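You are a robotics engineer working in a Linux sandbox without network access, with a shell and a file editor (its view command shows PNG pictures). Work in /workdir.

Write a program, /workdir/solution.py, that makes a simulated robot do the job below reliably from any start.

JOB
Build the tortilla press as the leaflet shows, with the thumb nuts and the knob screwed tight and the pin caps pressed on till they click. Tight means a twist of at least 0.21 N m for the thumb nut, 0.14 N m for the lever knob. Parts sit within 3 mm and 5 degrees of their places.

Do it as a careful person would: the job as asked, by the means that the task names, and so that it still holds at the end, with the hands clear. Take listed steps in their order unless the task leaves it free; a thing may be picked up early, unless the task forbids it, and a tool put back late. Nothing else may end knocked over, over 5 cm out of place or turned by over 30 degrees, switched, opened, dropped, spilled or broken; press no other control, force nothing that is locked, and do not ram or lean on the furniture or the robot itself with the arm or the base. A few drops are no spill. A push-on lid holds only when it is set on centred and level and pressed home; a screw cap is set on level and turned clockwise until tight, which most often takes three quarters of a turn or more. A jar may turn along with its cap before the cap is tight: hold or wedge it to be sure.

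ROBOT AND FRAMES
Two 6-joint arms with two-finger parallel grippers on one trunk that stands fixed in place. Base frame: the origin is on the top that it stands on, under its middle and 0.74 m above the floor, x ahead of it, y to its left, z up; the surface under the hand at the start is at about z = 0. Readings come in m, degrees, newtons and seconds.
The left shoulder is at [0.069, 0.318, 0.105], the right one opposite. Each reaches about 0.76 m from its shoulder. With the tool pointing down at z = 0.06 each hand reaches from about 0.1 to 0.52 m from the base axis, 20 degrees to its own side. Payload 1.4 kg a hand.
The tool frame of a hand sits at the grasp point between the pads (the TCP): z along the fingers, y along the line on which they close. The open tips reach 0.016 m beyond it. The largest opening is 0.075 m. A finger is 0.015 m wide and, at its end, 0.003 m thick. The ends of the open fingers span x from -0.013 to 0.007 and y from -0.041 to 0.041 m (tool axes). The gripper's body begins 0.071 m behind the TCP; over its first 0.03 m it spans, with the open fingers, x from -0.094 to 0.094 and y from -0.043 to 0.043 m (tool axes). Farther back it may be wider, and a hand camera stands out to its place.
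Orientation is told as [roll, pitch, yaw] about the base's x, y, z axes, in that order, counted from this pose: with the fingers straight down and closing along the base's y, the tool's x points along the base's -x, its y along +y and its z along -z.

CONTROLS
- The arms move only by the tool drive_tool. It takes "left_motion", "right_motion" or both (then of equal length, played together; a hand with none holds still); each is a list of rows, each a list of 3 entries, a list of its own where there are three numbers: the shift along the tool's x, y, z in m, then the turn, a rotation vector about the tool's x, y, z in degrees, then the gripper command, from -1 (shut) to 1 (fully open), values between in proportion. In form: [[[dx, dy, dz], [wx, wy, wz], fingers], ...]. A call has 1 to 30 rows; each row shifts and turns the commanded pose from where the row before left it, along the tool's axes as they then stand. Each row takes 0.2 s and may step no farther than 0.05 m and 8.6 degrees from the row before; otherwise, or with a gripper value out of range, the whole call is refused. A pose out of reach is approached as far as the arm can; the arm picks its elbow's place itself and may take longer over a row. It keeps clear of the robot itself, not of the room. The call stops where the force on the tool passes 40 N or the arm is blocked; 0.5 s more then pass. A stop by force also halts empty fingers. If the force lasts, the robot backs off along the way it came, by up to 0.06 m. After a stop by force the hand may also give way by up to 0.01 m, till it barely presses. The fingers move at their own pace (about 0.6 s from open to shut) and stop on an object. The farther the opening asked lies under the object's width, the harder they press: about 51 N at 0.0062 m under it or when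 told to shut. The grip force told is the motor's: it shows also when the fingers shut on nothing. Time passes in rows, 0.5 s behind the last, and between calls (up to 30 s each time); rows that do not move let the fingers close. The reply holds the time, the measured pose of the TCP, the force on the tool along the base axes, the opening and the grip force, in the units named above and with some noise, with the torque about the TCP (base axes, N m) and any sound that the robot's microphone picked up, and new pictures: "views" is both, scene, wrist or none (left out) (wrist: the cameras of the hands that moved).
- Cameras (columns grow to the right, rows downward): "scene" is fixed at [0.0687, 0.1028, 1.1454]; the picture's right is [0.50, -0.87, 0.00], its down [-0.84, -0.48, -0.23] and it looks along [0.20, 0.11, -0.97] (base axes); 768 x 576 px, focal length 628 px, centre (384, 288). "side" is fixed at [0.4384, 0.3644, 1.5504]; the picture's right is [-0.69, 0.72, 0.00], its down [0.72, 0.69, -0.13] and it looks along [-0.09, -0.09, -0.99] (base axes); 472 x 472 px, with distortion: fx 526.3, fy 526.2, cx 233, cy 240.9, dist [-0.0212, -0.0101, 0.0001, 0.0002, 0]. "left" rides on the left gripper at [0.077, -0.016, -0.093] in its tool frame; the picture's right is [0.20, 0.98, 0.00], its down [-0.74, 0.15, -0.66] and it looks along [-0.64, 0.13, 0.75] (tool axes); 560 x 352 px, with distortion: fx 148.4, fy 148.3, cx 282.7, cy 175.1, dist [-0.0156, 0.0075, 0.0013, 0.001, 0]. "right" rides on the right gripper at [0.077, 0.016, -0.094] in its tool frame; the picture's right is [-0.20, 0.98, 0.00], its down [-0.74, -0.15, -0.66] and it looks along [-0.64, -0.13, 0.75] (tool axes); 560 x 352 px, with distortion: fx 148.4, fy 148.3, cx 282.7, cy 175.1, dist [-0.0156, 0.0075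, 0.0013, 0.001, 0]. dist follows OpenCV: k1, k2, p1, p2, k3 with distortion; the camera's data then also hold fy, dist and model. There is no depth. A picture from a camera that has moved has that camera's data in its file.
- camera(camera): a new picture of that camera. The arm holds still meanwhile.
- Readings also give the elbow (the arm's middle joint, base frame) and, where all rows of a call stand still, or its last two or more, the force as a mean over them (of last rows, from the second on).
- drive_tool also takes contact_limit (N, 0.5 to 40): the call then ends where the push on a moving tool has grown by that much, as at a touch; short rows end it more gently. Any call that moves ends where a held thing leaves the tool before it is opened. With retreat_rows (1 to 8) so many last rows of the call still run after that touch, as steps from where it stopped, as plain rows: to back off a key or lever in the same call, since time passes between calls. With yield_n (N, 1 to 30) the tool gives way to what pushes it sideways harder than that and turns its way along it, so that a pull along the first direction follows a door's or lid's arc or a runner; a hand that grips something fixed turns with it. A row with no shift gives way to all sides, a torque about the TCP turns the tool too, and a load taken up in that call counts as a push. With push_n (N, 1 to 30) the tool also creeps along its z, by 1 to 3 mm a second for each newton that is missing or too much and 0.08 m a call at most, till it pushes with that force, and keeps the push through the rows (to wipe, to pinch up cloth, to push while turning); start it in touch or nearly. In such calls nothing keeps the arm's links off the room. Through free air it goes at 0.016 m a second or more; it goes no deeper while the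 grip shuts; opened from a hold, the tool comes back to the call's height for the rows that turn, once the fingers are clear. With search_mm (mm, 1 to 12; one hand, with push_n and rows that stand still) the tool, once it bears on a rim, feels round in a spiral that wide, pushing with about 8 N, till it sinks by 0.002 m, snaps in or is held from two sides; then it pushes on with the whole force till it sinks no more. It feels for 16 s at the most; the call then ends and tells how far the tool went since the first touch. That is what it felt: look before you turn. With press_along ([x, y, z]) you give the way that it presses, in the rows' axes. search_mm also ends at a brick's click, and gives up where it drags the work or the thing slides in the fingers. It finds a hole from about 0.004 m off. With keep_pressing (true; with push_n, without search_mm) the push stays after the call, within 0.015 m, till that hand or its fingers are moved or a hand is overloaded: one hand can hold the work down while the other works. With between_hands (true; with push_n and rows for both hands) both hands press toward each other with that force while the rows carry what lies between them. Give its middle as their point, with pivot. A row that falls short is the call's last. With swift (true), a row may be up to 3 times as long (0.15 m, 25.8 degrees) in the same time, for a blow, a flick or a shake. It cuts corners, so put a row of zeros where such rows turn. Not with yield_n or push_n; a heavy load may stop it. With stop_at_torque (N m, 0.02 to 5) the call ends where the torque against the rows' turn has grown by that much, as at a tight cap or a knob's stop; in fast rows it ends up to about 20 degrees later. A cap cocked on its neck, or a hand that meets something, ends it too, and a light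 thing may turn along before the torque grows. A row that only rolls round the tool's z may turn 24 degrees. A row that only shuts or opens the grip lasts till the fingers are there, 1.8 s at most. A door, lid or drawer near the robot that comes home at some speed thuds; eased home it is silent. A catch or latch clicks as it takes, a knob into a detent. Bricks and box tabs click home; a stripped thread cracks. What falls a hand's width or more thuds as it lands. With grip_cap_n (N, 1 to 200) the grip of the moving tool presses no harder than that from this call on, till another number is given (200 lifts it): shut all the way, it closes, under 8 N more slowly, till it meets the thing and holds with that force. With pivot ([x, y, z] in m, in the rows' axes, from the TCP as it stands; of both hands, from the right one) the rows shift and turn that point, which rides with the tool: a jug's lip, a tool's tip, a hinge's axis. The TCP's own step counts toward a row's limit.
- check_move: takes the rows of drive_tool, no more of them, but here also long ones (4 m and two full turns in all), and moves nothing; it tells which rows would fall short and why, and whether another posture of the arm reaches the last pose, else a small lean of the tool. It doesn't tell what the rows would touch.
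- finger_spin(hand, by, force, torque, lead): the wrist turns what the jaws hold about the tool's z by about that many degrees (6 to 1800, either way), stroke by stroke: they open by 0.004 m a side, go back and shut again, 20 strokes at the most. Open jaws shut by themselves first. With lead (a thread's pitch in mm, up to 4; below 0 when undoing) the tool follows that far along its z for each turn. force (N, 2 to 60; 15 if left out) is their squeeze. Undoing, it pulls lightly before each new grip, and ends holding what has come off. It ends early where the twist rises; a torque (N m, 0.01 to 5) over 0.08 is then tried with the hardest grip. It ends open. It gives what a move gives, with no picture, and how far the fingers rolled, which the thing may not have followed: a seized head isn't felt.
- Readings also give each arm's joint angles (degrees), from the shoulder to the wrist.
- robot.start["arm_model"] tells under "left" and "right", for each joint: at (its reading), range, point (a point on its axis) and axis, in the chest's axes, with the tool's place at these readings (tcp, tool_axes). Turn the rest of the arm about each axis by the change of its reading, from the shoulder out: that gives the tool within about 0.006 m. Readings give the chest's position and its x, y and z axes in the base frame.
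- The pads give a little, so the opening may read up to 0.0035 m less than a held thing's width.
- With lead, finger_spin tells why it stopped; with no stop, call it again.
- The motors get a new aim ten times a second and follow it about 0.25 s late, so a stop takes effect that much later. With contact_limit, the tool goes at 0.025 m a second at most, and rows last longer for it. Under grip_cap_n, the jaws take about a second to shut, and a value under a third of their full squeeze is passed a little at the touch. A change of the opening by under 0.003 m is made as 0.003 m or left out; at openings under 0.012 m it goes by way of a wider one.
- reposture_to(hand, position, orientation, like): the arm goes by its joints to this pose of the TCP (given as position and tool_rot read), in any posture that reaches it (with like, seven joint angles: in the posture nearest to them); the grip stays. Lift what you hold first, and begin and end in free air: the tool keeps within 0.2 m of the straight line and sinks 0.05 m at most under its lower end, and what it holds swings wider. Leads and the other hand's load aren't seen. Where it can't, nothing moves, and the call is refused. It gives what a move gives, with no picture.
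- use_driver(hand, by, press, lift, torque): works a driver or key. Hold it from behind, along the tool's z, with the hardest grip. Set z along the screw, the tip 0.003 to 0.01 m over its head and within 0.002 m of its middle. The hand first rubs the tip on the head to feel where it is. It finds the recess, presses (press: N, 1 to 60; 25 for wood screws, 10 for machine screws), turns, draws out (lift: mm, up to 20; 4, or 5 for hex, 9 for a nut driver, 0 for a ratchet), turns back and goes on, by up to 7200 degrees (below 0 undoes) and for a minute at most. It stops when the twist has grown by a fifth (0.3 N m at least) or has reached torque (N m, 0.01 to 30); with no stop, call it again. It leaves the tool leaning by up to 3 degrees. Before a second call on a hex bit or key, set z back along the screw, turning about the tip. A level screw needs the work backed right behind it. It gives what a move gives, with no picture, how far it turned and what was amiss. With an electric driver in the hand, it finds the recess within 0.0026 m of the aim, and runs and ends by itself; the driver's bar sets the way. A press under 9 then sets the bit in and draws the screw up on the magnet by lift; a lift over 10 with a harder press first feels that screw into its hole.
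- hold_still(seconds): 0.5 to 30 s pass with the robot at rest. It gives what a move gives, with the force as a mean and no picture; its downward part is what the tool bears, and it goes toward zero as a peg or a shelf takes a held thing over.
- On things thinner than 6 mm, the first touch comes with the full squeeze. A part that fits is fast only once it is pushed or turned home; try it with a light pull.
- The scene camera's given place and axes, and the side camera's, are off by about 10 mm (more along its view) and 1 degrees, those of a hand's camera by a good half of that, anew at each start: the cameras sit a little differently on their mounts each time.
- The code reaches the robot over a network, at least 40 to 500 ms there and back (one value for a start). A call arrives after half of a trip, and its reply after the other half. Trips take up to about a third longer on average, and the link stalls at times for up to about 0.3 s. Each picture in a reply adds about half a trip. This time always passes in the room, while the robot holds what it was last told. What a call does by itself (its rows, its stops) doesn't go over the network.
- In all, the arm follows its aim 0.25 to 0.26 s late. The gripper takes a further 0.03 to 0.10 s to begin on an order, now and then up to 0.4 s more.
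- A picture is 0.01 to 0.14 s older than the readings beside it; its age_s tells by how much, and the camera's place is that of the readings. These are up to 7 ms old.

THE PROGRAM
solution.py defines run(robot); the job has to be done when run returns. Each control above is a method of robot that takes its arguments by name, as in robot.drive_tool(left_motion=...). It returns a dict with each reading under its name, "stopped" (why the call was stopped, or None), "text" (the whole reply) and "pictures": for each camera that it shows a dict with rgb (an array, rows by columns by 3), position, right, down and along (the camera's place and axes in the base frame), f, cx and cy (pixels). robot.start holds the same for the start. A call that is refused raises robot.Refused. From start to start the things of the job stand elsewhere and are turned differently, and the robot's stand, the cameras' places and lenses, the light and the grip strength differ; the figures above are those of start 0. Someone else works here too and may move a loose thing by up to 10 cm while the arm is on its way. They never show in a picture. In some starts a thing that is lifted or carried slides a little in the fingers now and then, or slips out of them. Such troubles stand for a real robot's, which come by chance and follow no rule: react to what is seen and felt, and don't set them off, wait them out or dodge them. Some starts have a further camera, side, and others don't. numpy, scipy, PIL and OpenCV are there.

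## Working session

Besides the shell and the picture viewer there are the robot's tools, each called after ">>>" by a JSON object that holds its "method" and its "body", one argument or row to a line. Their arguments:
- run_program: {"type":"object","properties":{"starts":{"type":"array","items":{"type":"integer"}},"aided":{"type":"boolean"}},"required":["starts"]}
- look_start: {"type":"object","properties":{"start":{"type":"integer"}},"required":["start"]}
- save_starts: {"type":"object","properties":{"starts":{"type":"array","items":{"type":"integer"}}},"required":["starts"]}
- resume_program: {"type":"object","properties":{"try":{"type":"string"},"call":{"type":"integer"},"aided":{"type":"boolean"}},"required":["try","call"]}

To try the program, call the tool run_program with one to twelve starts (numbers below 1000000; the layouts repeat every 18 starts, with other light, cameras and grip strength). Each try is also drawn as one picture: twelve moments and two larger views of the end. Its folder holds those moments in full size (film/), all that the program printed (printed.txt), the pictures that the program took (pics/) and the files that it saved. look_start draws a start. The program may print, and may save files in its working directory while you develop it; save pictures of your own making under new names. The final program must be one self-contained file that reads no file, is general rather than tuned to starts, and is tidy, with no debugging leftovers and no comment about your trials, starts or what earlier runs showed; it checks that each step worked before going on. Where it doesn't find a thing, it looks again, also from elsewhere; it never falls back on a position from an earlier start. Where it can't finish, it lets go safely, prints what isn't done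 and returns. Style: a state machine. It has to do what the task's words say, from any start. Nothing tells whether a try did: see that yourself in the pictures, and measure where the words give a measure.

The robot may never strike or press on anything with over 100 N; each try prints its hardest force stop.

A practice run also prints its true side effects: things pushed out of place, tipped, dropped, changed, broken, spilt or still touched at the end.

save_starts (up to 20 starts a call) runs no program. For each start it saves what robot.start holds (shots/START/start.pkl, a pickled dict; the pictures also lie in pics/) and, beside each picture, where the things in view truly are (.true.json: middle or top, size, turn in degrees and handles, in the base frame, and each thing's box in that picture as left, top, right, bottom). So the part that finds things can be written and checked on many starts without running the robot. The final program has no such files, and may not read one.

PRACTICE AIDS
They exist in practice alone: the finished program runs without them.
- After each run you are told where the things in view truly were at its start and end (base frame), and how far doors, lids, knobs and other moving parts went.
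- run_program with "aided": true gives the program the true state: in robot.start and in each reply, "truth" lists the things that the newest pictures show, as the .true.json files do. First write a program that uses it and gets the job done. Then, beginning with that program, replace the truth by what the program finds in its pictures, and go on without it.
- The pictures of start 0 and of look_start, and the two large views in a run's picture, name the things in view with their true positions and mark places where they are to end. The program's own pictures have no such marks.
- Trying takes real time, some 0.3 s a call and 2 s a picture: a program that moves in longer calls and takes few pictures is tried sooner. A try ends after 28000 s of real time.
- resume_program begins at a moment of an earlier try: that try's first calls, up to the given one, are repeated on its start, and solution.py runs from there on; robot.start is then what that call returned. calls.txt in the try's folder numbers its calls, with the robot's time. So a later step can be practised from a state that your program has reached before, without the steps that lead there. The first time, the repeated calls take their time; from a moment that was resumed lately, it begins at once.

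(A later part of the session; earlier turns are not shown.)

```bash
cd /workdir; cat src/s11*.py src/s12*.py
```

```text
# ---------------------------------------------------------------------------------------------
# Picking, placing, pressing and screwing
# ---------------------------------------------------------------------------------------------

THREAD_RUN, THREAD_PITCH = 0.006, 0.001
TIGHT = {"nut": 0.3, "knob": 0.2}
CLUTCH_GRIP, FULL_GRIP = 18, 200
WIGGLE = (0.4, -0.4, 0.4, -0.4, 0.4, -0.4, 0.35, -0.25, 0.12, 0)
LEAD, HARDEST_PUSH = 0.012, 6


class Hands(Planner):
    def drive(self, plans, **options):
        stopped = super().drive(plans, **options)
        for arm in self.arms:
            if arm.held and arm.width < (min(HANDLING[arm.held.kind].widths) - 8) * MM:
                thing = self.unload(arm, None)
                self.forget(thing)
                raise Trouble(f"the {thing.kind} slipped out of the fingers")
        return stopped

    def unload(self, arm, parent):
        thing, arm.held, arm.joints.load = arm.held, None, []
        thing.hand_to(parent)
        return thing

    def close_in(self, arm, thing, grip, way, distance):
        """From that far off along way, looks once more and brings the open fingers round a thing."""
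        self.settle(arm, raised(thing.pose @ grip, 0.8 * distance, way), 2 * MM, tries=2)
        self.look(arm, thing)
        if self.slide(arm, raised(thing.pose @ grip, 0.003, way)):
            raise Trouble(f"the hand met something on its way to the {thing.kind}")
        self.settle(arm, thing.pose @ grip, 1 * MM, tries=3)

    def squeeze(self, arm, thing):
        if self.drive({arm: [(arm.aim, SHUT)] * 2}, grip_cap_n=FULL_GRIP):
            raise Trouble("the fingers were stopped")
        if not any(-5 < arm.width / MM - width < 3 for width in HANDLING[thing.kind].widths):
            raise Trouble(f"the fingers closed to {arm.width:.4f} m on the {thing.kind}")

    def grasp(self, arm, thing, grip, way):
        """Takes a thing into the hand, from the hover over it."""
        self.close_in(arm, thing, grip, way, HOVER)
        self.squeeze(arm, thing)
        slip = untwist(inv(arm.hand.pose) @ thing.pose @ grip) * (1, 0, 1, 0, 1, 0)
        thing.put(arm.hand, twist(slip) @ inv(grip), spread(0.01, 0.01))
        thing.blur(thing.looseness((0.8, 0.3, 0.6), (0.7, 1.5, 0.7), arm.hand.pose @ shift(z=0.008)))
        centre = apply(thing.local, CENTRES_OF_MASS.get(thing.kind, thing.shape.middle))
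        arm.held, arm.joints.load = thing, [(6, centre, MASSES[thing.kind] * GRAVITY)]

    def take_hold(self, arm, thing, grip):
        """Grips a pin's head or a cap where it sits."""
        way = -(thing.pose @ grip)[:3, 2]
        self.travel(arm, self.reach(arm, raised(thing.pose @ grip, HOVER, way)), HANDLING[thing.kind].width + WIDE)
        self.look(arm, thing, thing.parent)
        self.close_in(arm, thing, grip, way, HOVER)
        self.squeeze(arm, thing)

    def let_go(self, arm, parent=None):
        """Eases off and opens the fingers a little."""
        if arm.held:
            self.unload(arm, parent)
        plan = self.rows_through(arm, [arm.q], 0.01)
        aim = plan[-1][0]
        self.drive({arm: plan + [(aim, arm.opening)] + [(aim, min(arm.width + NARROW + 1 * MM, FULL_OPENING))] * 2})

    def draw_off(self, arm, way):
        """Moves straight out along way or, where that is cramped, along the way with the most room."""
        aside = [unit(ring(disc(1, corners=8), slope)) for slope in (1, 0.15)]
        ways = np.vstack([way, Z, -arm.hand.pose[:3, 2], *aside])
        poses = raised(arm.hand.pose, np.linspace(0, HOVER, 8)[1:], ways[:, None])
        qs = arm.solve(poses)
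        reached = np.cumprod(arm.slack(qs) > 0, 1) > 0
        scores = np.full(reached.shape, -1 * MM)
        scores[reached] = np.minimum(self.space(arm).clearance(qs[reached]), 2 * MM)
        best = (scores.sum(1) + 6 * MM * (np.arange(len(ways)) == 0)).argmax()
        if reached[best, 0] and self.slide(arm, poses[best][reached[best]][-1]):
            raise Trouble(f"the {arm.name} hand did not come free")

    def holding_at(self, arm, T):
        return T @ inv(arm.held.local)

    def align(self, arm, viewers, anchor, seat, *guides):
        """Looks and corrects until the held part stands at seat in anchor's frame."""
        for _ in range(4):
            for viewer in viewers:
                self.look(viewer, arm.held, anchor, *guides)
            T = self.holding_at(arm, anchor.pose @ seat)
            if self.miss(arm, T) < 0.7 * MM:
                return
            self.settle(arm, T, 0.7 * MM, tries=3)

    def wiggle_to(self, arm, T, push=None):
        """Goes over to a pose near by under a fading wiggle; may push with a force as well."""
        q = self.reach(arm, T)
        shares = np.minimum(np.arange(1, len(WIGGLE) + 1) / 6, 1)
        aims = arm.aim + np.outer(shares, arm.command(q, push) - arm.aim) + np.outer(WIGGLE, quiet_dither(q))
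        return self.drive({arm: [(aim, arm.opening) for aim in aims]})

    def short_of(self, arm, T, way):
        """How far the held part's keys have yet to go along way until the hand is at T."""
        keys = apply(arm.held.local, HANDLING[arm.held.kind].keys)
        return ((apply(T, keys) - apply(arm.hand.pose, keys)) @ way).max()

    def work_in(self, arm, T, way, rim):
        """Works the held part along way until the hand is at T; tells how far short it stays.

        Stuck on the rim, which lies that far before T, it taps round about; past it, it pushes harder.
        """
        taps = list(T @ arm.held.local @ TAPS[arm.held.kind] @ inv(arm.held.local))
        force, short = 0.0, self.short_of(arm, T, way)
        while short > 1 * MM:
            aimed = max(short - LEAD, -0.002)
            if self.wiggle_to(arm, raised(T, aimed, -way), force * way):
                break
            before, short = short, self.short_of(arm, T, way)
            on_rim = short > rim - max(0.0025, rim / 7)
            L('WORK',round(short/MM,1),'force',force,'taps',len(taps),mmdeg(inv(T@arm.held.local)@arm.held.pose))
            if before - short > 0.003 and short - aimed < 0.0055:
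                force = max(force - 1, 0)
            elif short < 0.0025 or (on_rim and not taps) or (force == HARDEST_PUSH and before - short < 1 * MM):
                break
            elif on_rim:
                T, force = taps.pop(0), 0.0
                self.wiggle_to(arm, raised(T, max(rim, short) + 0.003, -way))
                short = self.short_of(arm, T, way)
            else:
                force = min(force + 1.5, HARDEST_PUSH)
        return short

    def press_together(self, pushes):
        """Pushes each hand along its way, harder and harder, until a snap is heard."""
        postures, snaps = {arm: arm.q for arm in pushes}, self.snaps

        def lean_in(force, rows):
            aims = {arm: arm.command(postures[arm], way * force) for arm, way in pushes.items()}
            rows = max(rows, *(int(np.abs(aims[arm] - arm.aim).sum() / 6) + 1 for arm in pushes))
            shares = np.r_[np.arange(1, rows + 1) / rows, 1, 1]
            return self.drive({arm: [(arm.aim + (aims[arm] - arm.aim) * share, arm.opening) for share in shares]
                               for arm in pushes})

        for force in (5, 10, 13, 15, 17, 19, 21):
            if lean_in(force, 4) or self.snaps > snaps:
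                break
        lean_in(0, 8)

    def swing(self, arm, axis, grip, start, end, stride, opening):
        """A plan that turns the hand about the z of axis from one angle to another."""
        angles = np.linspace(start, end, 1 + max(1, int(np.ceil(abs(end - start) / stride))))[1:]
        return [(arm.command(q), opening) for q in self.reach(arm, axis @ turn(2, angles) @ grip)]

    def screw(self, strokes, thing, anchor, height):
        """Screws down the part between the fingers, which stands that high over its seat on anchor."""
        arm, grip, sweep = strokes.arm, strokes.grip, strokes.sweep
        opening = HANDLING[thing.kind].width + WIDE
        turned = angle = 0.0

        def stroke(stride, length, **options):
            nonlocal turned, angle
            axis = raised(anchor.pose @ strokes.axis, max(height - turned / 360 * THREAD_PITCH, 0) - 0.5 * MM)
            if angle < -sweep + length / 2:
                back = self.swing(arm, raised(axis, 1 * MM), grip, angle, 0, 18, opening)
                self.drive({arm: [(arm.aim, opening)] * 2 + back}, swift=True)
                angle = 0.0
            plan = self.swing(arm, axis, grip, angle, max(angle - length, -sweep), stride, SHUT)
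            stopped = self.drive({arm: [(arm.aim, SHUT)] + plan}, swift=stride > 8, **options)
            if abs(arm.width - HANDLING[thing.kind].width) > 0.005:
                raise Trouble(f"the fingers missed the {thing.kind}")
            done = (angle - heading(inv(axis) @ arm.hand.pose @ inv(grip)) + 30) % 360 - 30
            turned, angle = turned + done, angle - done
            L('STROKE',round(done),round(turned),stopped); truth_report(self,'knob','nut')
            return bool(stopped) and "torque" in stopped, done

        while turned < 3600 and not stroke(15, sweep, stop_at_torque=0.25, grip_cap_n=CLUTCH_GRIP)[0]:
            pass
        for _ in range(8):
            stopped, done = stroke(2, 56, stop_at_torque=TIGHT[thing.kind], grip_cap_n=FULL_GRIP)
            if stopped and done < 12:
                return
        raise Trouble(f"the {thing.kind} does not get tight")


# ---------------------------------------------------------------------------------------------
# The job as a state machine: each state returns the next one
# ---------------------------------------------------------------------------------------------

ATTEMPTS_A_STEP = 20
STRAIGHT = 0.002


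class Job(Hands):
    def __init__(self, robot):
        super().__init__(robot)
        self.fitted = {}
        self.done = self.attempts = 0
        self.move = None

    def run(self, state):
        while state:
            try:
                state = state()
            except Trouble as trouble:
                print(f"{self.step.name}: {trouble}")
                for arm in self.arms:
                    arm.mishaps.append(arm.hand.pose)
                self.attempts += 1
                state = self.recover
            if self.attempts > ATTEMPTS_A_STEP:
                state = self.give_up()

    @property
    def step(self):
        return LEAFLET[min(self.done, len(LEAFLET) - 1)]

    @property
    def base(self):
        return self.fitted["base"]

    @property
    def anchor(self):
        return self.fitted[self.step.anchor]

    @property
    def pin(self):
        """The pin that this step's cap goes on."""
        return self.fitted[self.step.name.replace("cap", "pin")] if self.step.kind == "cap" else None

    def loose(self, kind):
        return [thing for thing in self.things if thing.kind == kind and thing.parent is None]

    def survey(self):
        for arm in self.arms:
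            self.wrist_picture(arm)
        self.tour(lambda: self.missing)
        for arm in self.arms:
            for base in self.loose("base"):
                base.seen_close = False
                self.inspect(base, [arm])
        if not self.loose("base"):
            raise Trouble("the base is not to be found")
        for thing in sorted(self.things, key=lambda thing: -thing.centre[1]):
            if thing.kind != "leaflet":
                self.inspect(thing, self.nearest_arms(thing))
        self.fitted["base"] = self.loose("base")[0]
        return self.next_step

    def next_step(self):
        if self.done == len(LEAFLET):
            return self.finish
        if self.step.name not in self.fitted:
            return self.choose
        return self.tighten if self.step.kind in SCREWED else self.press if self.pin else self.review

    def tick_off(self):
        print(f"{self.step.name}: done")
        self.done, self.attempts = self.done + 1, 0
        for arm in self.arms:
            arm.mishaps.clear()
        return self.next_step

    def choose(self):
        kind = self.step.kind
        self.attempts += 1
        self.scan_with("scene")
        self.seek(kind, lambda: not self.loose(kind))
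        for thing in self.loose(kind):
            self.inspect(thing, self.nearest_arms(thing))
        if not self.loose(kind):
            raise Trouble(f"no {kind} is to be found")
        self.move = self.plan_move(self.loose(kind), self.anchor.pose @ self.step.seat, self.pin)
        return self.fetch

    def fetch(self):
        _, arm, thing, grip, way, *_ = self.move
        opening, expected, missing = HANDLING[thing.kind].width + WIDE, thing.pose, len(self.missing)
        self.park(self.other(arm))
        self.travel(arm, self.reach(arm, raised(thing.pose @ grip, HOVER, way)), opening)
        if not self.look(arm, thing, others=5) and thing in self.things:
            self.forget(thing)
        if len(self.missing) > missing:
            self.scan_with(arm)
            return self.choose
        distance, angle = apart(expected, thing.pose)
        room = self.space(arm, opening, [thing]).rate(thing.pose @ grip, way, HOVER)
        if distance > 0.008 or angle > 6 or not np.isfinite(room):
            return self.choose
        self.grasp(arm, thing, grip, way)
        self.draw_off(arm, way)
        self.look(arm, thing)
        return self.set_down if self.move.is_relay else self.fit

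    def set_down(self):
        """Puts the held part on the table."""
        _, arm, thing, _, _, place, _ = self.move
        self.travel(arm, self.reach(arm, self.holding_at(arm, raised(place, 0.02))))
        self.look(arm, thing, others=4)
        self.settle(arm, self.holding_at(arm, raised(place, 0.012)), 2 * MM, tries=2)
        self.wiggle_to(arm, self.holding_at(arm, raised(place, -0.002)))
        if self.short_of(arm, self.holding_at(arm, place), -Z) > 0.005:
            raise Trouble(f"something is in the way under the {thing.kind}")
        self.let_go(arm)
        self.square_up(thing)
        lying = GUISES[thing.kind].lying
        thing.put(None, shift(*thing.pose[:2, 3]) @ turn(2, heading(thing.pose)) @ lying, spread(0.01, 0.01))
        thing.blur(thing.looseness((3, 3, 0.15), (0.05, 0.05, 2)))
        self.draw_off(arm, Z)
        self.look(arm, thing)
        return self.next_step

    def square_up(self, thing):
        """Of a thing's like turns, counts from the one that stands upright and faces like the base."""
        turns = HANDLING[thing.kind].turns
        poses = inv(self.base.pose) @ thing.pose @ turns
        thing.rebase(turns[(2 * poses[:, 2, 2] + poses[:, 0, 0]).argmax()])

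    def fit(self):
        """Brings the held part to its seat."""
        _, arm, thing, _, _, place, _ = self.move
        how, anchor, pin, snaps = HANDLING[thing.kind], self.anchor, self.pin, self.snaps
        seat = self.step.seat @ min(how.seat_turns, key=lambda T: apart(anchor.pose @ self.step.seat @ T, place)[1])
        if pin:
            self.steady_pin(arm, self.holding_at(arm, anchor.pose @ seat))
        self.travel(arm, self.reach(arm, self.holding_at(arm, anchor.pose @ raised(seat, how.travel, how.way))))
        viewers = self.insert(arm, anchor, seat, how.travel)
        if pin:
            way = anchor.pose[:3, 1]
            self.press_together({arm: way, self.other(arm): -way})
            self.let_go(self.other(arm))
        self.fitted[self.step.name] = thing
        self.leave(arm, thing)
        if pin:
            self.draw_off(self.other(arm), -self.other(arm).hand.pose[:3, 2])
        self.check_seat(viewers, self.step, THREAD_RUN if thing.kind in SCREWED else 0)
        return self.review if pin and self.snaps > snaps else self.next_step

    def leave(self, arm, thing):
        """Lets go of a part that is now on the press."""
        self.let_go(arm, self.base)
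        self.square_up(thing)
        self.nudge_base(0.3)
        thing.blur(thing.looseness(0.7, 0.5))
        self.draw_off(arm, Z if HANDLING[thing.kind].way is Z else -arm.hand.pose[:3, 2])

    def steady_pin(self, arm, T):
        """Has the other hand hold the pin's head, clear of this hand at T."""
        holds, costs = self.rate_pairs(arm, T[None], self.pin)
        if not np.isfinite(costs).any():
            raise Trouble("the other hand cannot hold the pin")
        other, hold = self.other(arm), holds[costs.argmin()]
        if not np.isfinite(self.space(other, without=[self.pin]).rate(hold, -hold[:3, 2], HOVER)):
            self.park(arm)
        self.take_hold(other, self.pin, inv(self.pin.pose) @ hold)

    def insert(self, arm, anchor, seat, travel):
        """Moves the held part from that far off to its seat on anchor; tells which hands looked on."""
        thing, how, other = arm.held, HANDLING[arm.held.kind], self.other(arm)
        thread = THREAD_RUN if thing.kind in SCREWED else 0
        hover, rest = raised(seat, travel, how.way), raised(seat, thread)
        guides, viewers = [self.base], [arm]
        if thing.kind == "cap":
            guides, viewers = [self.base, self.pin], [other, arm]
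        for attempt in range(3):
            if thing.kind in WATCHED or (attempt and thing.kind != "cap"):
                if self.watch(other, thing, self.base, self.line(arm, self.holding_at(arm, anchor.pose @ rest))):
                    viewers = [other, arm]
            self.nudge_base(1)
            self.align(arm, viewers, anchor, hover, *guides)
            short = self.work_in(arm, self.holding_at(arm, anchor.pose @ rest), -anchor.pose[:3, :3] @ how.way,
                                 travel - CLEARANCE - thread)
            for viewer in viewers:
                self.look(viewer, thing, self.base)
            L('SHORT',short/MM,'OFF',self.seat_error(thing,anchor.pose@rest)/MM,mmdeg(inv(anchor.pose@rest)@thing.pose)); truth_report(self,thing.kind)
            if max(short, self.seat_error(thing, anchor.pose @ rest)) < (0.007 if thing.kind in SWIVELLING else 0.0035):
                return viewers
            self.slide(arm, self.holding_at(arm, anchor.pose @ hover), 0.005)
        raise Trouble(f"the {thing.kind} does not go into its place")

    def seat_error(self, thing, T):
        keys = HANDLING[thing.kind].keys
        return norm(apply(thing.pose, keys) - apply(T, keys)).max()

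    def nudge_base(self, mm):
        self.base.blur(self.base.looseness((mm, mm, 0.01), (0.01, 0.01, mm / 3)))

    def check_seat(self, viewers, step, height=0.0):
        """Looks whether a part that was let go sits that high over its seat; if so, believes its fit."""
        thing, anchor, seat = self.fitted[step.name], self.fitted[step.anchor], raised(step.seat, height)
        seen = [self.look(viewer, thing, self.base) for viewer in viewers]
        L('LEFT',any(seen),self.seat_error(thing,anchor.pose@seat)/MM,mmdeg(inv(anchor.pose@seat)@thing.pose)); truth_report(self,thing.kind,'base')
        if self.seat_error(thing, anchor.pose @ seat) > 0.004 and thing.kind not in SWIVELLING:
            raise Trouble(f"the {thing.kind} is not in its place")
        offset = min((untwist(inv(thing.pose) @ anchor.pose @ seat @ T) for T in HANDLING[thing.kind].seat_turns), key=norm)
        information = np.linalg.inv(spread(*PLAY[thing.kind]))
        self.belief.absorb(anchor, thing, Fit(offset, information, information @ offset, 1, 1))

    def review(self):
        """Sets the plate or the lever straight again if the last step has swung it."""
        step = [step for step in LEAFLET if step.kind in SWIVELLING and step.name in self.fitted][-1:]
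        if not step or self.step.kind == "pin" or self.attempts > 4:
            return self.tick_off
        step, thing = step[0], self.fitted[step[0].name]
        if thing is not self.fitted[self.step.name]:
            thing.blur(thing.looseness((0.5, 0.7, 0.01), (0.01, 0.01, 1.2), thing.pose @ shift(*HANDLING[thing.kind].keys[0])))
            for arm in self.arms:
                self.look(arm, thing, self.base)
        L('REVIEW',thing.kind,self.seat_error(thing,self.base.pose@step.seat)/MM,mmdeg(inv(self.base.pose@step.seat)@thing.pose)); truth_report(self,thing.kind,'base')
        if self.seat_error(thing, self.base.pose @ step.seat) < STRAIGHT:
            return self.tick_off
        self.attempts += 1
        move = min((self.plan_regrip(arm, thing) for arm in self.arms), key=lambda move: move.cost)
        if move.cost > 100:
            return self.tick_off
        _, arm, _, grip, way, *_ = move
        self.park(self.other(arm))
        self.travel(arm, self.reach(arm, raised(thing.pose @ grip, HOVER, way)), HANDLING[thing.kind].width + WIDE)
        self.look(arm, thing, self.base)
        self.grasp(arm, thing, grip, way)
        self.wiggle_to(arm, raised(arm.hand.pose, 0.003))
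        viewers = self.insert(arm, self.base, step.seat, 0.003)
        self.leave(arm, thing)
        self.check_seat(viewers, step)
        return self.review

    def tighten(self):
        thing, anchor = self.fitted[self.step.name], self.anchor
        height = np.clip((inv(anchor.pose @ self.step.seat) @ thing.pose)[2, 3], 0, THREAD_RUN)
        strokes = self.plan_strokes(thing, anchor.pose @ self.step.seat)
        strokes = strokes._replace(axis=inv(anchor.pose) @ strokes.axis)
        arm = strokes.arm
        grip = inv(thing.pose) @ anchor.pose @ raised(strokes.axis, height) @ strokes.grip
        self.park(self.other(arm))
        self.travel(arm, self.reach(arm, raised(thing.pose @ grip, 0.02)), HANDLING[thing.kind].width + WIDE)
        self.look(arm, thing, self.base)
        self.close_in(arm, thing, grip, Z, 0.02)
        self.screw(strokes, thing, anchor, height)
        self.let_go(arm)
        thing.local = thing.local @ shift(z=-height)
        thing.blur(thing.looseness((0.3, 0.3, 3), 0.3))
        self.nudge_base(2)
        self.draw_off(arm, Z)
        self.check_seat([arm], self.step)
        return self.review

    def press(self):
        """Takes a loose cap and its pin anew, with the stiffest holds, and presses them together."""
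        cap, pin, snaps = self.fitted[self.step.name], self.pin, self.snaps
        way = self.anchor.pose[:3, 1]
        arm = min(self.arms, key=lambda arm: arm.side * way[1])
        poses, costs = self.rate_holds(arm, cap)
        costs = costs + self.rate_pairs(arm, poses, pin)[1].min(0, initial=np.inf)
        if not np.isfinite(costs).any():
            raise Trouble("the hands cannot hold the cap and its pin")
        self.park(arm)
        self.steady_pin(arm, poses[costs.argmin()])
        self.take_hold(arm, cap, inv(cap.pose) @ poses[costs.argmin()])
        self.press_together({arm: way, self.other(arm): -way})
        self.nudge_base(2)
        for each in self.arms:
            self.let_go(each)
            self.draw_off(each, -each.hand.pose[:3, 2])
        if self.snaps == snaps:
            raise Trouble("the cap does not click")
        return self.review

    def recover(self):
        """Frees both hands, putting down what they carry."""
        for arm in self.arms:
            if arm.opening == SHUT and arm.held in (None, *self.fitted.values()):
                self.let_go(arm, self.base)
                self.draw_off(arm, -arm.hand.pose[:3, 2])
        for arm in self.arms:
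            if arm.held:
                self.set_fingers(arm, SHUT)
                self.move = self.plan_set_down(arm)
                return self.set_down
        return self.next_step if self.fitted else self.survey

    def finish(self):
        for arm in self.arms:
            self.park(arm)
        print("The tortilla press is built.")

    def give_up(self):
        """Puts down what the hands hold and draws them back."""
        for arm in self.arms:
            with suppress(Trouble):
                if arm.held not in (None, *self.fitted.values()):
                    self.move = self.plan_set_down(arm)
                    self.set_down()
            with suppress(Trouble):
                if arm.opening == SHUT:
                    self.let_go(arm)
                    self.draw_off(arm, Z)
                self.park(arm)
        print("Not done:", ", ".join(step.name for step in LEAFLET[self.done:]))


def run(robot):
    job = Job(robot)
    job.run(job.survey)
```

```bash
cd /workdir; cat src/s04*.py src/s08*.py
```

```text
# ---------------------------------------------------------------------------------------------
# What is believed: a tree of frames under one Kalman filter
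# ---------------------------------------------------------------------------------------------

def evidence(fit, prior):
    """The log likelihood of a fit under a prior, up to a constant."""
    offset = np.linalg.solve(np.linalg.inv(prior) + fit.information, fit.pull)
    return (fit.pull @ offset - np.linalg.slogdet(np.eye(6) + fit.information @ prior)[1]) / 2


class Belief:
    def __init__(self):
        self.frames = []
        self.covariance = np.zeros((0, 0))

    def add(self, frame, covariance):
        """Makes room for a frame's errors and tells where they stand in the state."""
        old = len(self.covariance)
        self.covariance = np.pad(self.covariance, (0, len(covariance)))
        self.covariance[old:, old:] = covariance
        self.frames.append(frame)
        return slice(old, old + len(covariance))

    def relation(self, viewer, frame):
        """The pose of frame in viewer, its Jacobian by the state, and its covariance."""
        T = inv(viewer.pose) @ frame.pose
        A = frame.jacobian() - adjoint(inv(T)) @ viewer.jacobian()
        return T, A, A @ self.covariance @ A.T + frame.roughness

    def absorb(self, viewer, frame, fit):
        """Takes in a fit of frame as seen from viewer."""
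        T, A, before = self.relation(viewer, frame)
        gain = np.linalg.solve(before, A @ self.covariance).T
        after = np.linalg.inv(np.linalg.inv(before) + fit.information)
        offset = after @ fit.pull
        goal = T @ twist(A @ gain @ offset)
        for _ in range(2):
            errors = gain @ offset
            for each in self.frames:
                each.correct(errors[each.span])
            offset = untwist(inv(frame.pose) @ viewer.pose @ goal)
        self.covariance -= gain @ (before - after) @ gain.T
        self.covariance = (self.covariance + self.covariance.T) / 2


class Frame:
    """A frame whose pose in its parent, or in the room, is estimated."""

    roughness = spread(0.1, 0.04)

    def __init__(self, belief, parent, local, covariance):
        self.belief, self.parent, self.local = belief, parent, local
        self.span = belief.add(self, covariance)

    @property
    def pose(self):
        return self.local if self.parent is None else self.parent.pose @ self.local

    def own_jacobian(self):
        return np.eye(6)

    def jacobian(self):
        if self.parent is None:
            J = np.zeros((6, len(self.belief.covariance)))
        else:
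            J = adjoint(inv(self.local)) @ self.parent.jacobian()
        J[:, self.span] += self.own_jacobian()
        return J

    def correct(self, error):
        self.local = self.local @ twist(error)

    def blur(self, covariance, keep=1.0):
        """Keeps a share of the frame's present error and adds a fresh one."""
        P = self.belief.covariance
        P[self.span] *= keep
        P[:, self.span] *= keep
        P[self.span, self.span] += covariance

    def put(self, parent, local, covariance):
        """Sets the frame anew, forgetting where it was."""
        self.parent, self.local = parent, local
        self.blur(covariance, keep=0)

    def rebase(self, T):
        """Takes another frame, which stands at T in this one, for its own."""
        A, P = adjoint(inv(T)), self.belief.covariance
        self.local = self.local @ T
        P[self.span] = A @ P[self.span]
        P[:, self.span] = P[:, self.span] @ A.T

    def hand_to(self, parent):
        """Changes the parent and keeps the pose."""
        J, T = self.jacobian(), self.pose
        self.parent, self.local = parent, T if parent is None else inv(parent.pose) @ T
        if parent is not None:
            J -= adjoint(inv(self.local)) @ parent.jacobian()
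        P = self.belief.covariance
        P[self.span] = J @ P
        P[:, self.span] = P @ J.T


class Thing(Frame):
    """proof counts the marks seen that tell its one end from the other."""

    def __init__(self, belief, kind):
        super().__init__(belief, None, shift(), spread(0.01, 0.01))
        self.kind, self.proof, self.seen_close = kind, 0.0, False
        if kind == "leaflet":
            self.roughness = spread(4, 1)

    @property
    def shape(self):
        return SHAPES[self.kind]

    @property
    def centre(self):
        return apply(self.pose, self.shape.middle)

    def looseness(self, mm, degrees, axes=None):
        """The covariance of shifts and turns along axes (the room's if None) about its middle."""
        axes = pose(None, self.centre) if axes is None else axes
        A = adjoint(inv(self.pose) @ axes)
        covariance = A @ spread(mm, degrees) @ A.T
        if self.kind in ("nut", "knob"):
            covariance[5] = covariance[:, 5] = 0
        return covariance


# ---------------------------------------------------------------------------------------------
# Moving and looking
# ---------------------------------------------------------------------------------------------

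SHUT = 0.0
STICTION = np.array([0.7, 1.3, 0.9, 1.5, 1.5, 1.5])
FADING = np.linspace(1, 0, 14) * np.resize((1, -1), 14)
GOOD_FIT = 0.2


def quiet_dither(q):
    """A joint wiggle that frees every joint from its friction and moves the TCP least."""
    wiggles = grid(*[(1, -1)] * 6) * STICTION
    motion = wiggles @ body_jacobian(q).T * (1, 1, 1, 0.03, 0.03, 0.03)
    return wiggles[norm(motion).argmin()]


def rows_for(arm, plan):
    """The robot's rows for a list of (aim, opening), from the arm's present aim."""
    poses = arm.as_read(np.array([arm.aim] + [aim for aim, _ in plan]))
    steps = [untwist(inv(a) @ b) for a, b in zip(poses, poses[1:])]
    return [[step[:3].tolist(), (step[3:] / DEG).tolist(), float(np.clip(2 * opening / FULL_OPENING - 1, -1, 1))]
            for step, (_, opening) in zip(steps, plan)]


class Rig:
    """The robot and what it believes about the room."""

    def __init__(self, robot):
        self.robot, self.reply = robot, robot.start
        self.belief = Belief()
        self.arms = [Arm(self.belief, name, robot.start) for name in SIDES]
        self.things, self.snaps = [], 0
        balls = [arm.balls(arm.q, arm.width) for arm in self.arms]
        self.walls = np.max([(centres @ WALL_WAYS.T + radii[:, None]).max(0) for centres, radii in balls], 0)

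    def other(self, arm):
        return self.arms[arm is self.arms[0]]

    def space(self, arm, opening=None, without=(), carrying=True):
        other = self.other(arm)
        solids = [(t.shape, t.pose) for t in self.things if t is not arm.held and t not in without]
        load = (arm.held.shape, arm.held.local) if arm.held and carrying else None
        opening = arm.width if opening is None else opening
        return Space(arm, opening, solids, self.walls, other.balls(other.q, other.width), load)

    def call(self, control, **arguments):
        try:
            self.reply = getattr(self.robot, control)(**arguments)
        except self.robot.Refused as refusal:
            raise Trouble(f"{control} was refused: {refusal}")
        self.snaps += "snap" in self.reply["text"]
        for arm in self.arms:
            arm.take_reading(self.reply)
        return self.reply

    def permits(self, arm, qs):
        """Asks the robot whether it would take a hand through these joint angles."""
        rows = rows_for(arm, [(q, arm.opening) for q in qs])
        return "fall short" not in self.robot.check_move(**{arm.name + "_motion": rows})["text"]

    def drive(self, plans, **options):
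        """Plays (aim, opening) lists, one for each arm given. Tells why it stopped, if it did."""
        count = max(map(len, plans.values()))
        for first in range(0, count, 30):
            motions = {}
            for arm, plan in plans.items():
                part = (plan + plan[-1:] * (count - len(plan)))[first:first + 30]
                motions[arm.name + "_motion"] = rows_for(arm, part)
                arm.aim, arm.opening = part[-1]
            reply = self.call("drive_tool", **motions, **options)
            stopped = reply["stopped"] or ("as far as the arm can" in reply["text"] and "it fell short")
            if stopped:
                for arm in plans:
                    arm.aim, arm.aim_known = arm.q, False
                return stopped
        return None

    def rows_through(self, arm, qs, stride, opening=None, start=None):
        """A plan through joint angles in steps of at most stride (m), from the present aim."""
        plan, last = [], arm.aim if start is None else start
        for q in qs:
            fine = np.linspace(last, arm.command(q), 9)
            tools = chain(fine)[-1]
            steps = np.array([apart(a, b) for a, b in zip(tools, tools[1:])]).max(0) * 8
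            count = int(np.ceil(max(steps[0] / stride, steps[1] / min(8.2, stride * 400), 1e-6)))
            plan += [(aim, arm.opening if opening is None else opening)
                     for aim in np.linspace(last, fine[-1], count + 1)[1:]]
            last = fine[-1]
        return plan

    def reach(self, arm, T):
        q = arm.solve(T)
        if not np.all(arm.slack(q) > -1):
            raise Trouble(f"the {arm.name} hand cannot reach there")
        return q

    def line(self, arm, T):
        """Joint angles along the straight way from where the hand is to T."""
        count = 1 + int(apart(arm.hand.pose, T)[0] / 0.015)
        return self.reach(arm, between(arm.hand.pose, T, np.arange(1, count + 1) / count))

    def slide(self, arm, T, stride=0.01, **options):
        return self.drive({arm: self.rows_through(arm, self.line(arm, T), stride)}, **options)

    def set_fingers(self, arm, opening):
        if self.drive({arm: [(arm.aim, opening)] * 2}):
            raise Trouble("the fingers were stopped")

    def resume_aim(self, arm):
        """Tells the arm a pose outright, so that the relative rows start from a known one."""
        arm.bias = np.zeros(6)
        q = arm.command(arm.q)
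        T = arm.as_read(q)
        angles = Rotation.from_matrix((T @ DOWN)[:3, :3]).as_euler("xyz", degrees=True)
        with suppress(Trouble):
            self.call("reposture_to", hand=arm.name, position=T[:3, 3].tolist(), orientation=angles.tolist(),
                      like=list(self.reply[arm.name + "_joint angles"]))
            arm.aim, arm.aim_known = q, True

    def travel(self, arm, q, opening=None):
        """Goes to joint angles through free air; the fingers change on the way."""
        if not arm.aim_known or np.abs(arm.bias).max() > 1:
            self.resume_aim(arm)
        space = self.space(arm, None if opening is None else max(opening, arm.width))
        path = space.route(arm.q, q)
        if path is None:
            raise Trouble(f"no free way for the {arm.name} arm")
        plan, last = [], arm.aim
        for a, b in zip(path, path[1:]):
            pieces = np.linspace(a, b, 2 + int(norm((b - a) * JOINT_PACE) / 22))
            gaps = space.clearance(np.linspace(a, b, 3 * len(pieces) - 2))
            for i, piece in enumerate(pieces[1:]):
                stride = np.clip(0.012 + gaps[3 * i:3 * i + 4].min(), 0.015, 0.035 if arm.held else 0.048)
                plan += self.rows_through(arm, [piece], stride, opening, last)
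                last = plan[-1][0]
        stopped = self.drive({arm: plan})
        if stopped or np.abs(arm.q - q).max() > 10:
            arm.aim_known = False
            raise Trouble(f"the {arm.name} arm did not get through: {stopped}")

    def miss(self, arm, T):
        """How far the hand is from T; with a part in it, how far across its way that part's keys are."""
        if arm.held is None:
            return max(apart(arm.hand.pose, T)[0], apart(arm.hand.pose, T)[1] * 0.5 * MM)
        how, error = HANDLING[arm.held.kind], inv(T @ arm.held.local) @ arm.held.pose
        misses = (apply(error, how.keys) - how.keys) * how.weights
        return max(norm(misses).max(), apart(arm.hand.pose, T)[1] * 0.5 * MM)

    def settle(self, arm, T, tolerance, tries=5):
        """Brings the hand to rest at T nearby, wiggling the joints out of their friction."""
        q = self.reach(arm, T)
        for _ in range(tries):
            if self.miss(arm, T) < tolerance:
                return True
            wiggle = quiet_dither(q)
            plan = self.rows_through(arm, self.line(arm, T), 0.01)[:-1]
            if self.drive({arm: plan + [(arm.command(q) + wiggle * share, arm.opening) for share in FADING]}):
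                raise Trouble(f"the {arm.name} hand met something")
            arm.bias = np.clip(arm.bias + 0.8 * (q - arm.q), -4, 4)
        return self.miss(arm, T) < tolerance

    def screen(self, viewer, but=()):
        """A test for which points, given in a camera's frame, are hidden from it or nearly so."""
        into = inv(viewer.pose)
        solids = [(t.shape, into @ t.pose) for t in self.things if t not in but] + [(STAND, into)]
        centres, radii = [], []
        for arm in self.arms:
            own = arm.camera is viewer
            balls = arm.balls(arm.q, arm.width)
            centres.append(apply(into, balls[0][:LINK_BALL_COUNT if own else None]))
            radii.append(balls[1][:LINK_BALL_COUNT if own else None])
            if own and arm.hand not in but:
                hand = into @ arm.hand.pose
                solids += [(FINGERS[s], hand @ shift(y=s * arm.width / 2)) for s in (-1, 1)] + [(PALM, hand)]
        centres, radii = np.vstack(centres), np.concatenate(radii)
        solids = [(shape, inv(T), apply(T, shape.middle), shape.radius + 0.002) for shape, T in solids]

        def hidden(points):
            far = norm(points)
            along = np.clip(points @ centres.T / far[:, None], 0, far[:, None])
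            mask = ((centres ** 2).sum(1) - 2 * along * (points @ centres.T) / far[:, None] + along ** 2
                    < radii ** 2).any(1)
            for shape, U, middle, radius in solids:
                ahead = points @ middle / far
                near = ~mask & (middle @ middle - ahead ** 2 < radius ** 2) & (ahead - radius < far)
                if near.any():
                    mask[near] = shape.hides(U[:3, 3], apply(U, points[near]), 1 * MM)
            return mask
        return hidden

    def leeway(self, thing):
        """How a thing may have moved unnoticed: in the fingers, or where it stands loose."""
        for arm in self.arms:
            if arm.held is thing:
                swing = 4 if thing.shape.radius > 0.03 else 0.3
                return thing.looseness((2.5, 0.2, 2.5), (0.4, swing, 0.4), arm.hand.pose @ shift(z=0.008))
        if thing.parent is None:
            return thing.looseness((2, 2, 0.1), (0.05, 0.05, 12 if thing.kind == "cap" else 1.5))
        return None

    def assembly(self, thing):
        """A thing with all that is fitted to it, and their shape as one."""
        members = [thing] + [t for t in self.things if t.parent is thing]
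        if len(members) == 1:
            return members, thing.shape
        shape = Shape()
        for member in members:
            shape.join(member.shape, inv(thing.pose) @ member.pose)
        return members, shape.done()

    def observe(self, picture, viewer, thing, leeway=None, plausible=lambda T: True):
        """Fits a thing, with all that is fitted to it, where it is expected; believes a good fit."""
        members, shape = self.assembly(thing)
        T, _, prior = self.belief.relation(viewer, thing)
        hidden = self.screen(viewer, members)
        fit, looser = fit_shape(picture, shape, T, prior, hidden), np.zeros((6, 6))
        for freedom, margin in () if leeway is None else ((leeway, 0.01), (12 * leeway, 0.05)):
            moved = fit_shape(picture, shape, T, prior + freedom, hidden)
            if moved and moved.score > GOOD_FIT and moved.size > 25 and plausible(T @ twist(moved.offset)):
                gain = (moved.score - (fit.score if fit else 0) - margin) * moved.size
                if gain > 3 and evidence(moved, prior + freedom) > evidence(moved, prior) + 2:
                    fit, looser = moved, freedom
        if fit is None or fit.score < GOOD_FIT or fit.size < 15 or not plausible(T @ twist(fit.offset)):
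            return None
        thing.blur(looser)
        self.belief.absorb(viewer, thing, fit)
        return fit

    def picture(self, camera):
        return Picture(self.robot.camera(camera=camera)["pictures"][camera])

    def wrist_picture(self, arm):
        """A picture from a hand's camera; the first ones also tell how the camera sits."""
        picture = self.picture(arm.name)
        if arm.finger_fits < 5 and arm.held is None:
            T, _, prior = self.belief.relation(arm.camera, arm.hand)
            fit = fit_shape(picture, draw_finger_lines(arm.side, arm.width), T, prior,
                            self.screen(arm.camera, [arm.hand]))
            if fit and fit.score > 0.35:
                self.belief.absorb(arm.camera, arm.hand, fit)
                arm.finger_fits += 1
        return picture
```

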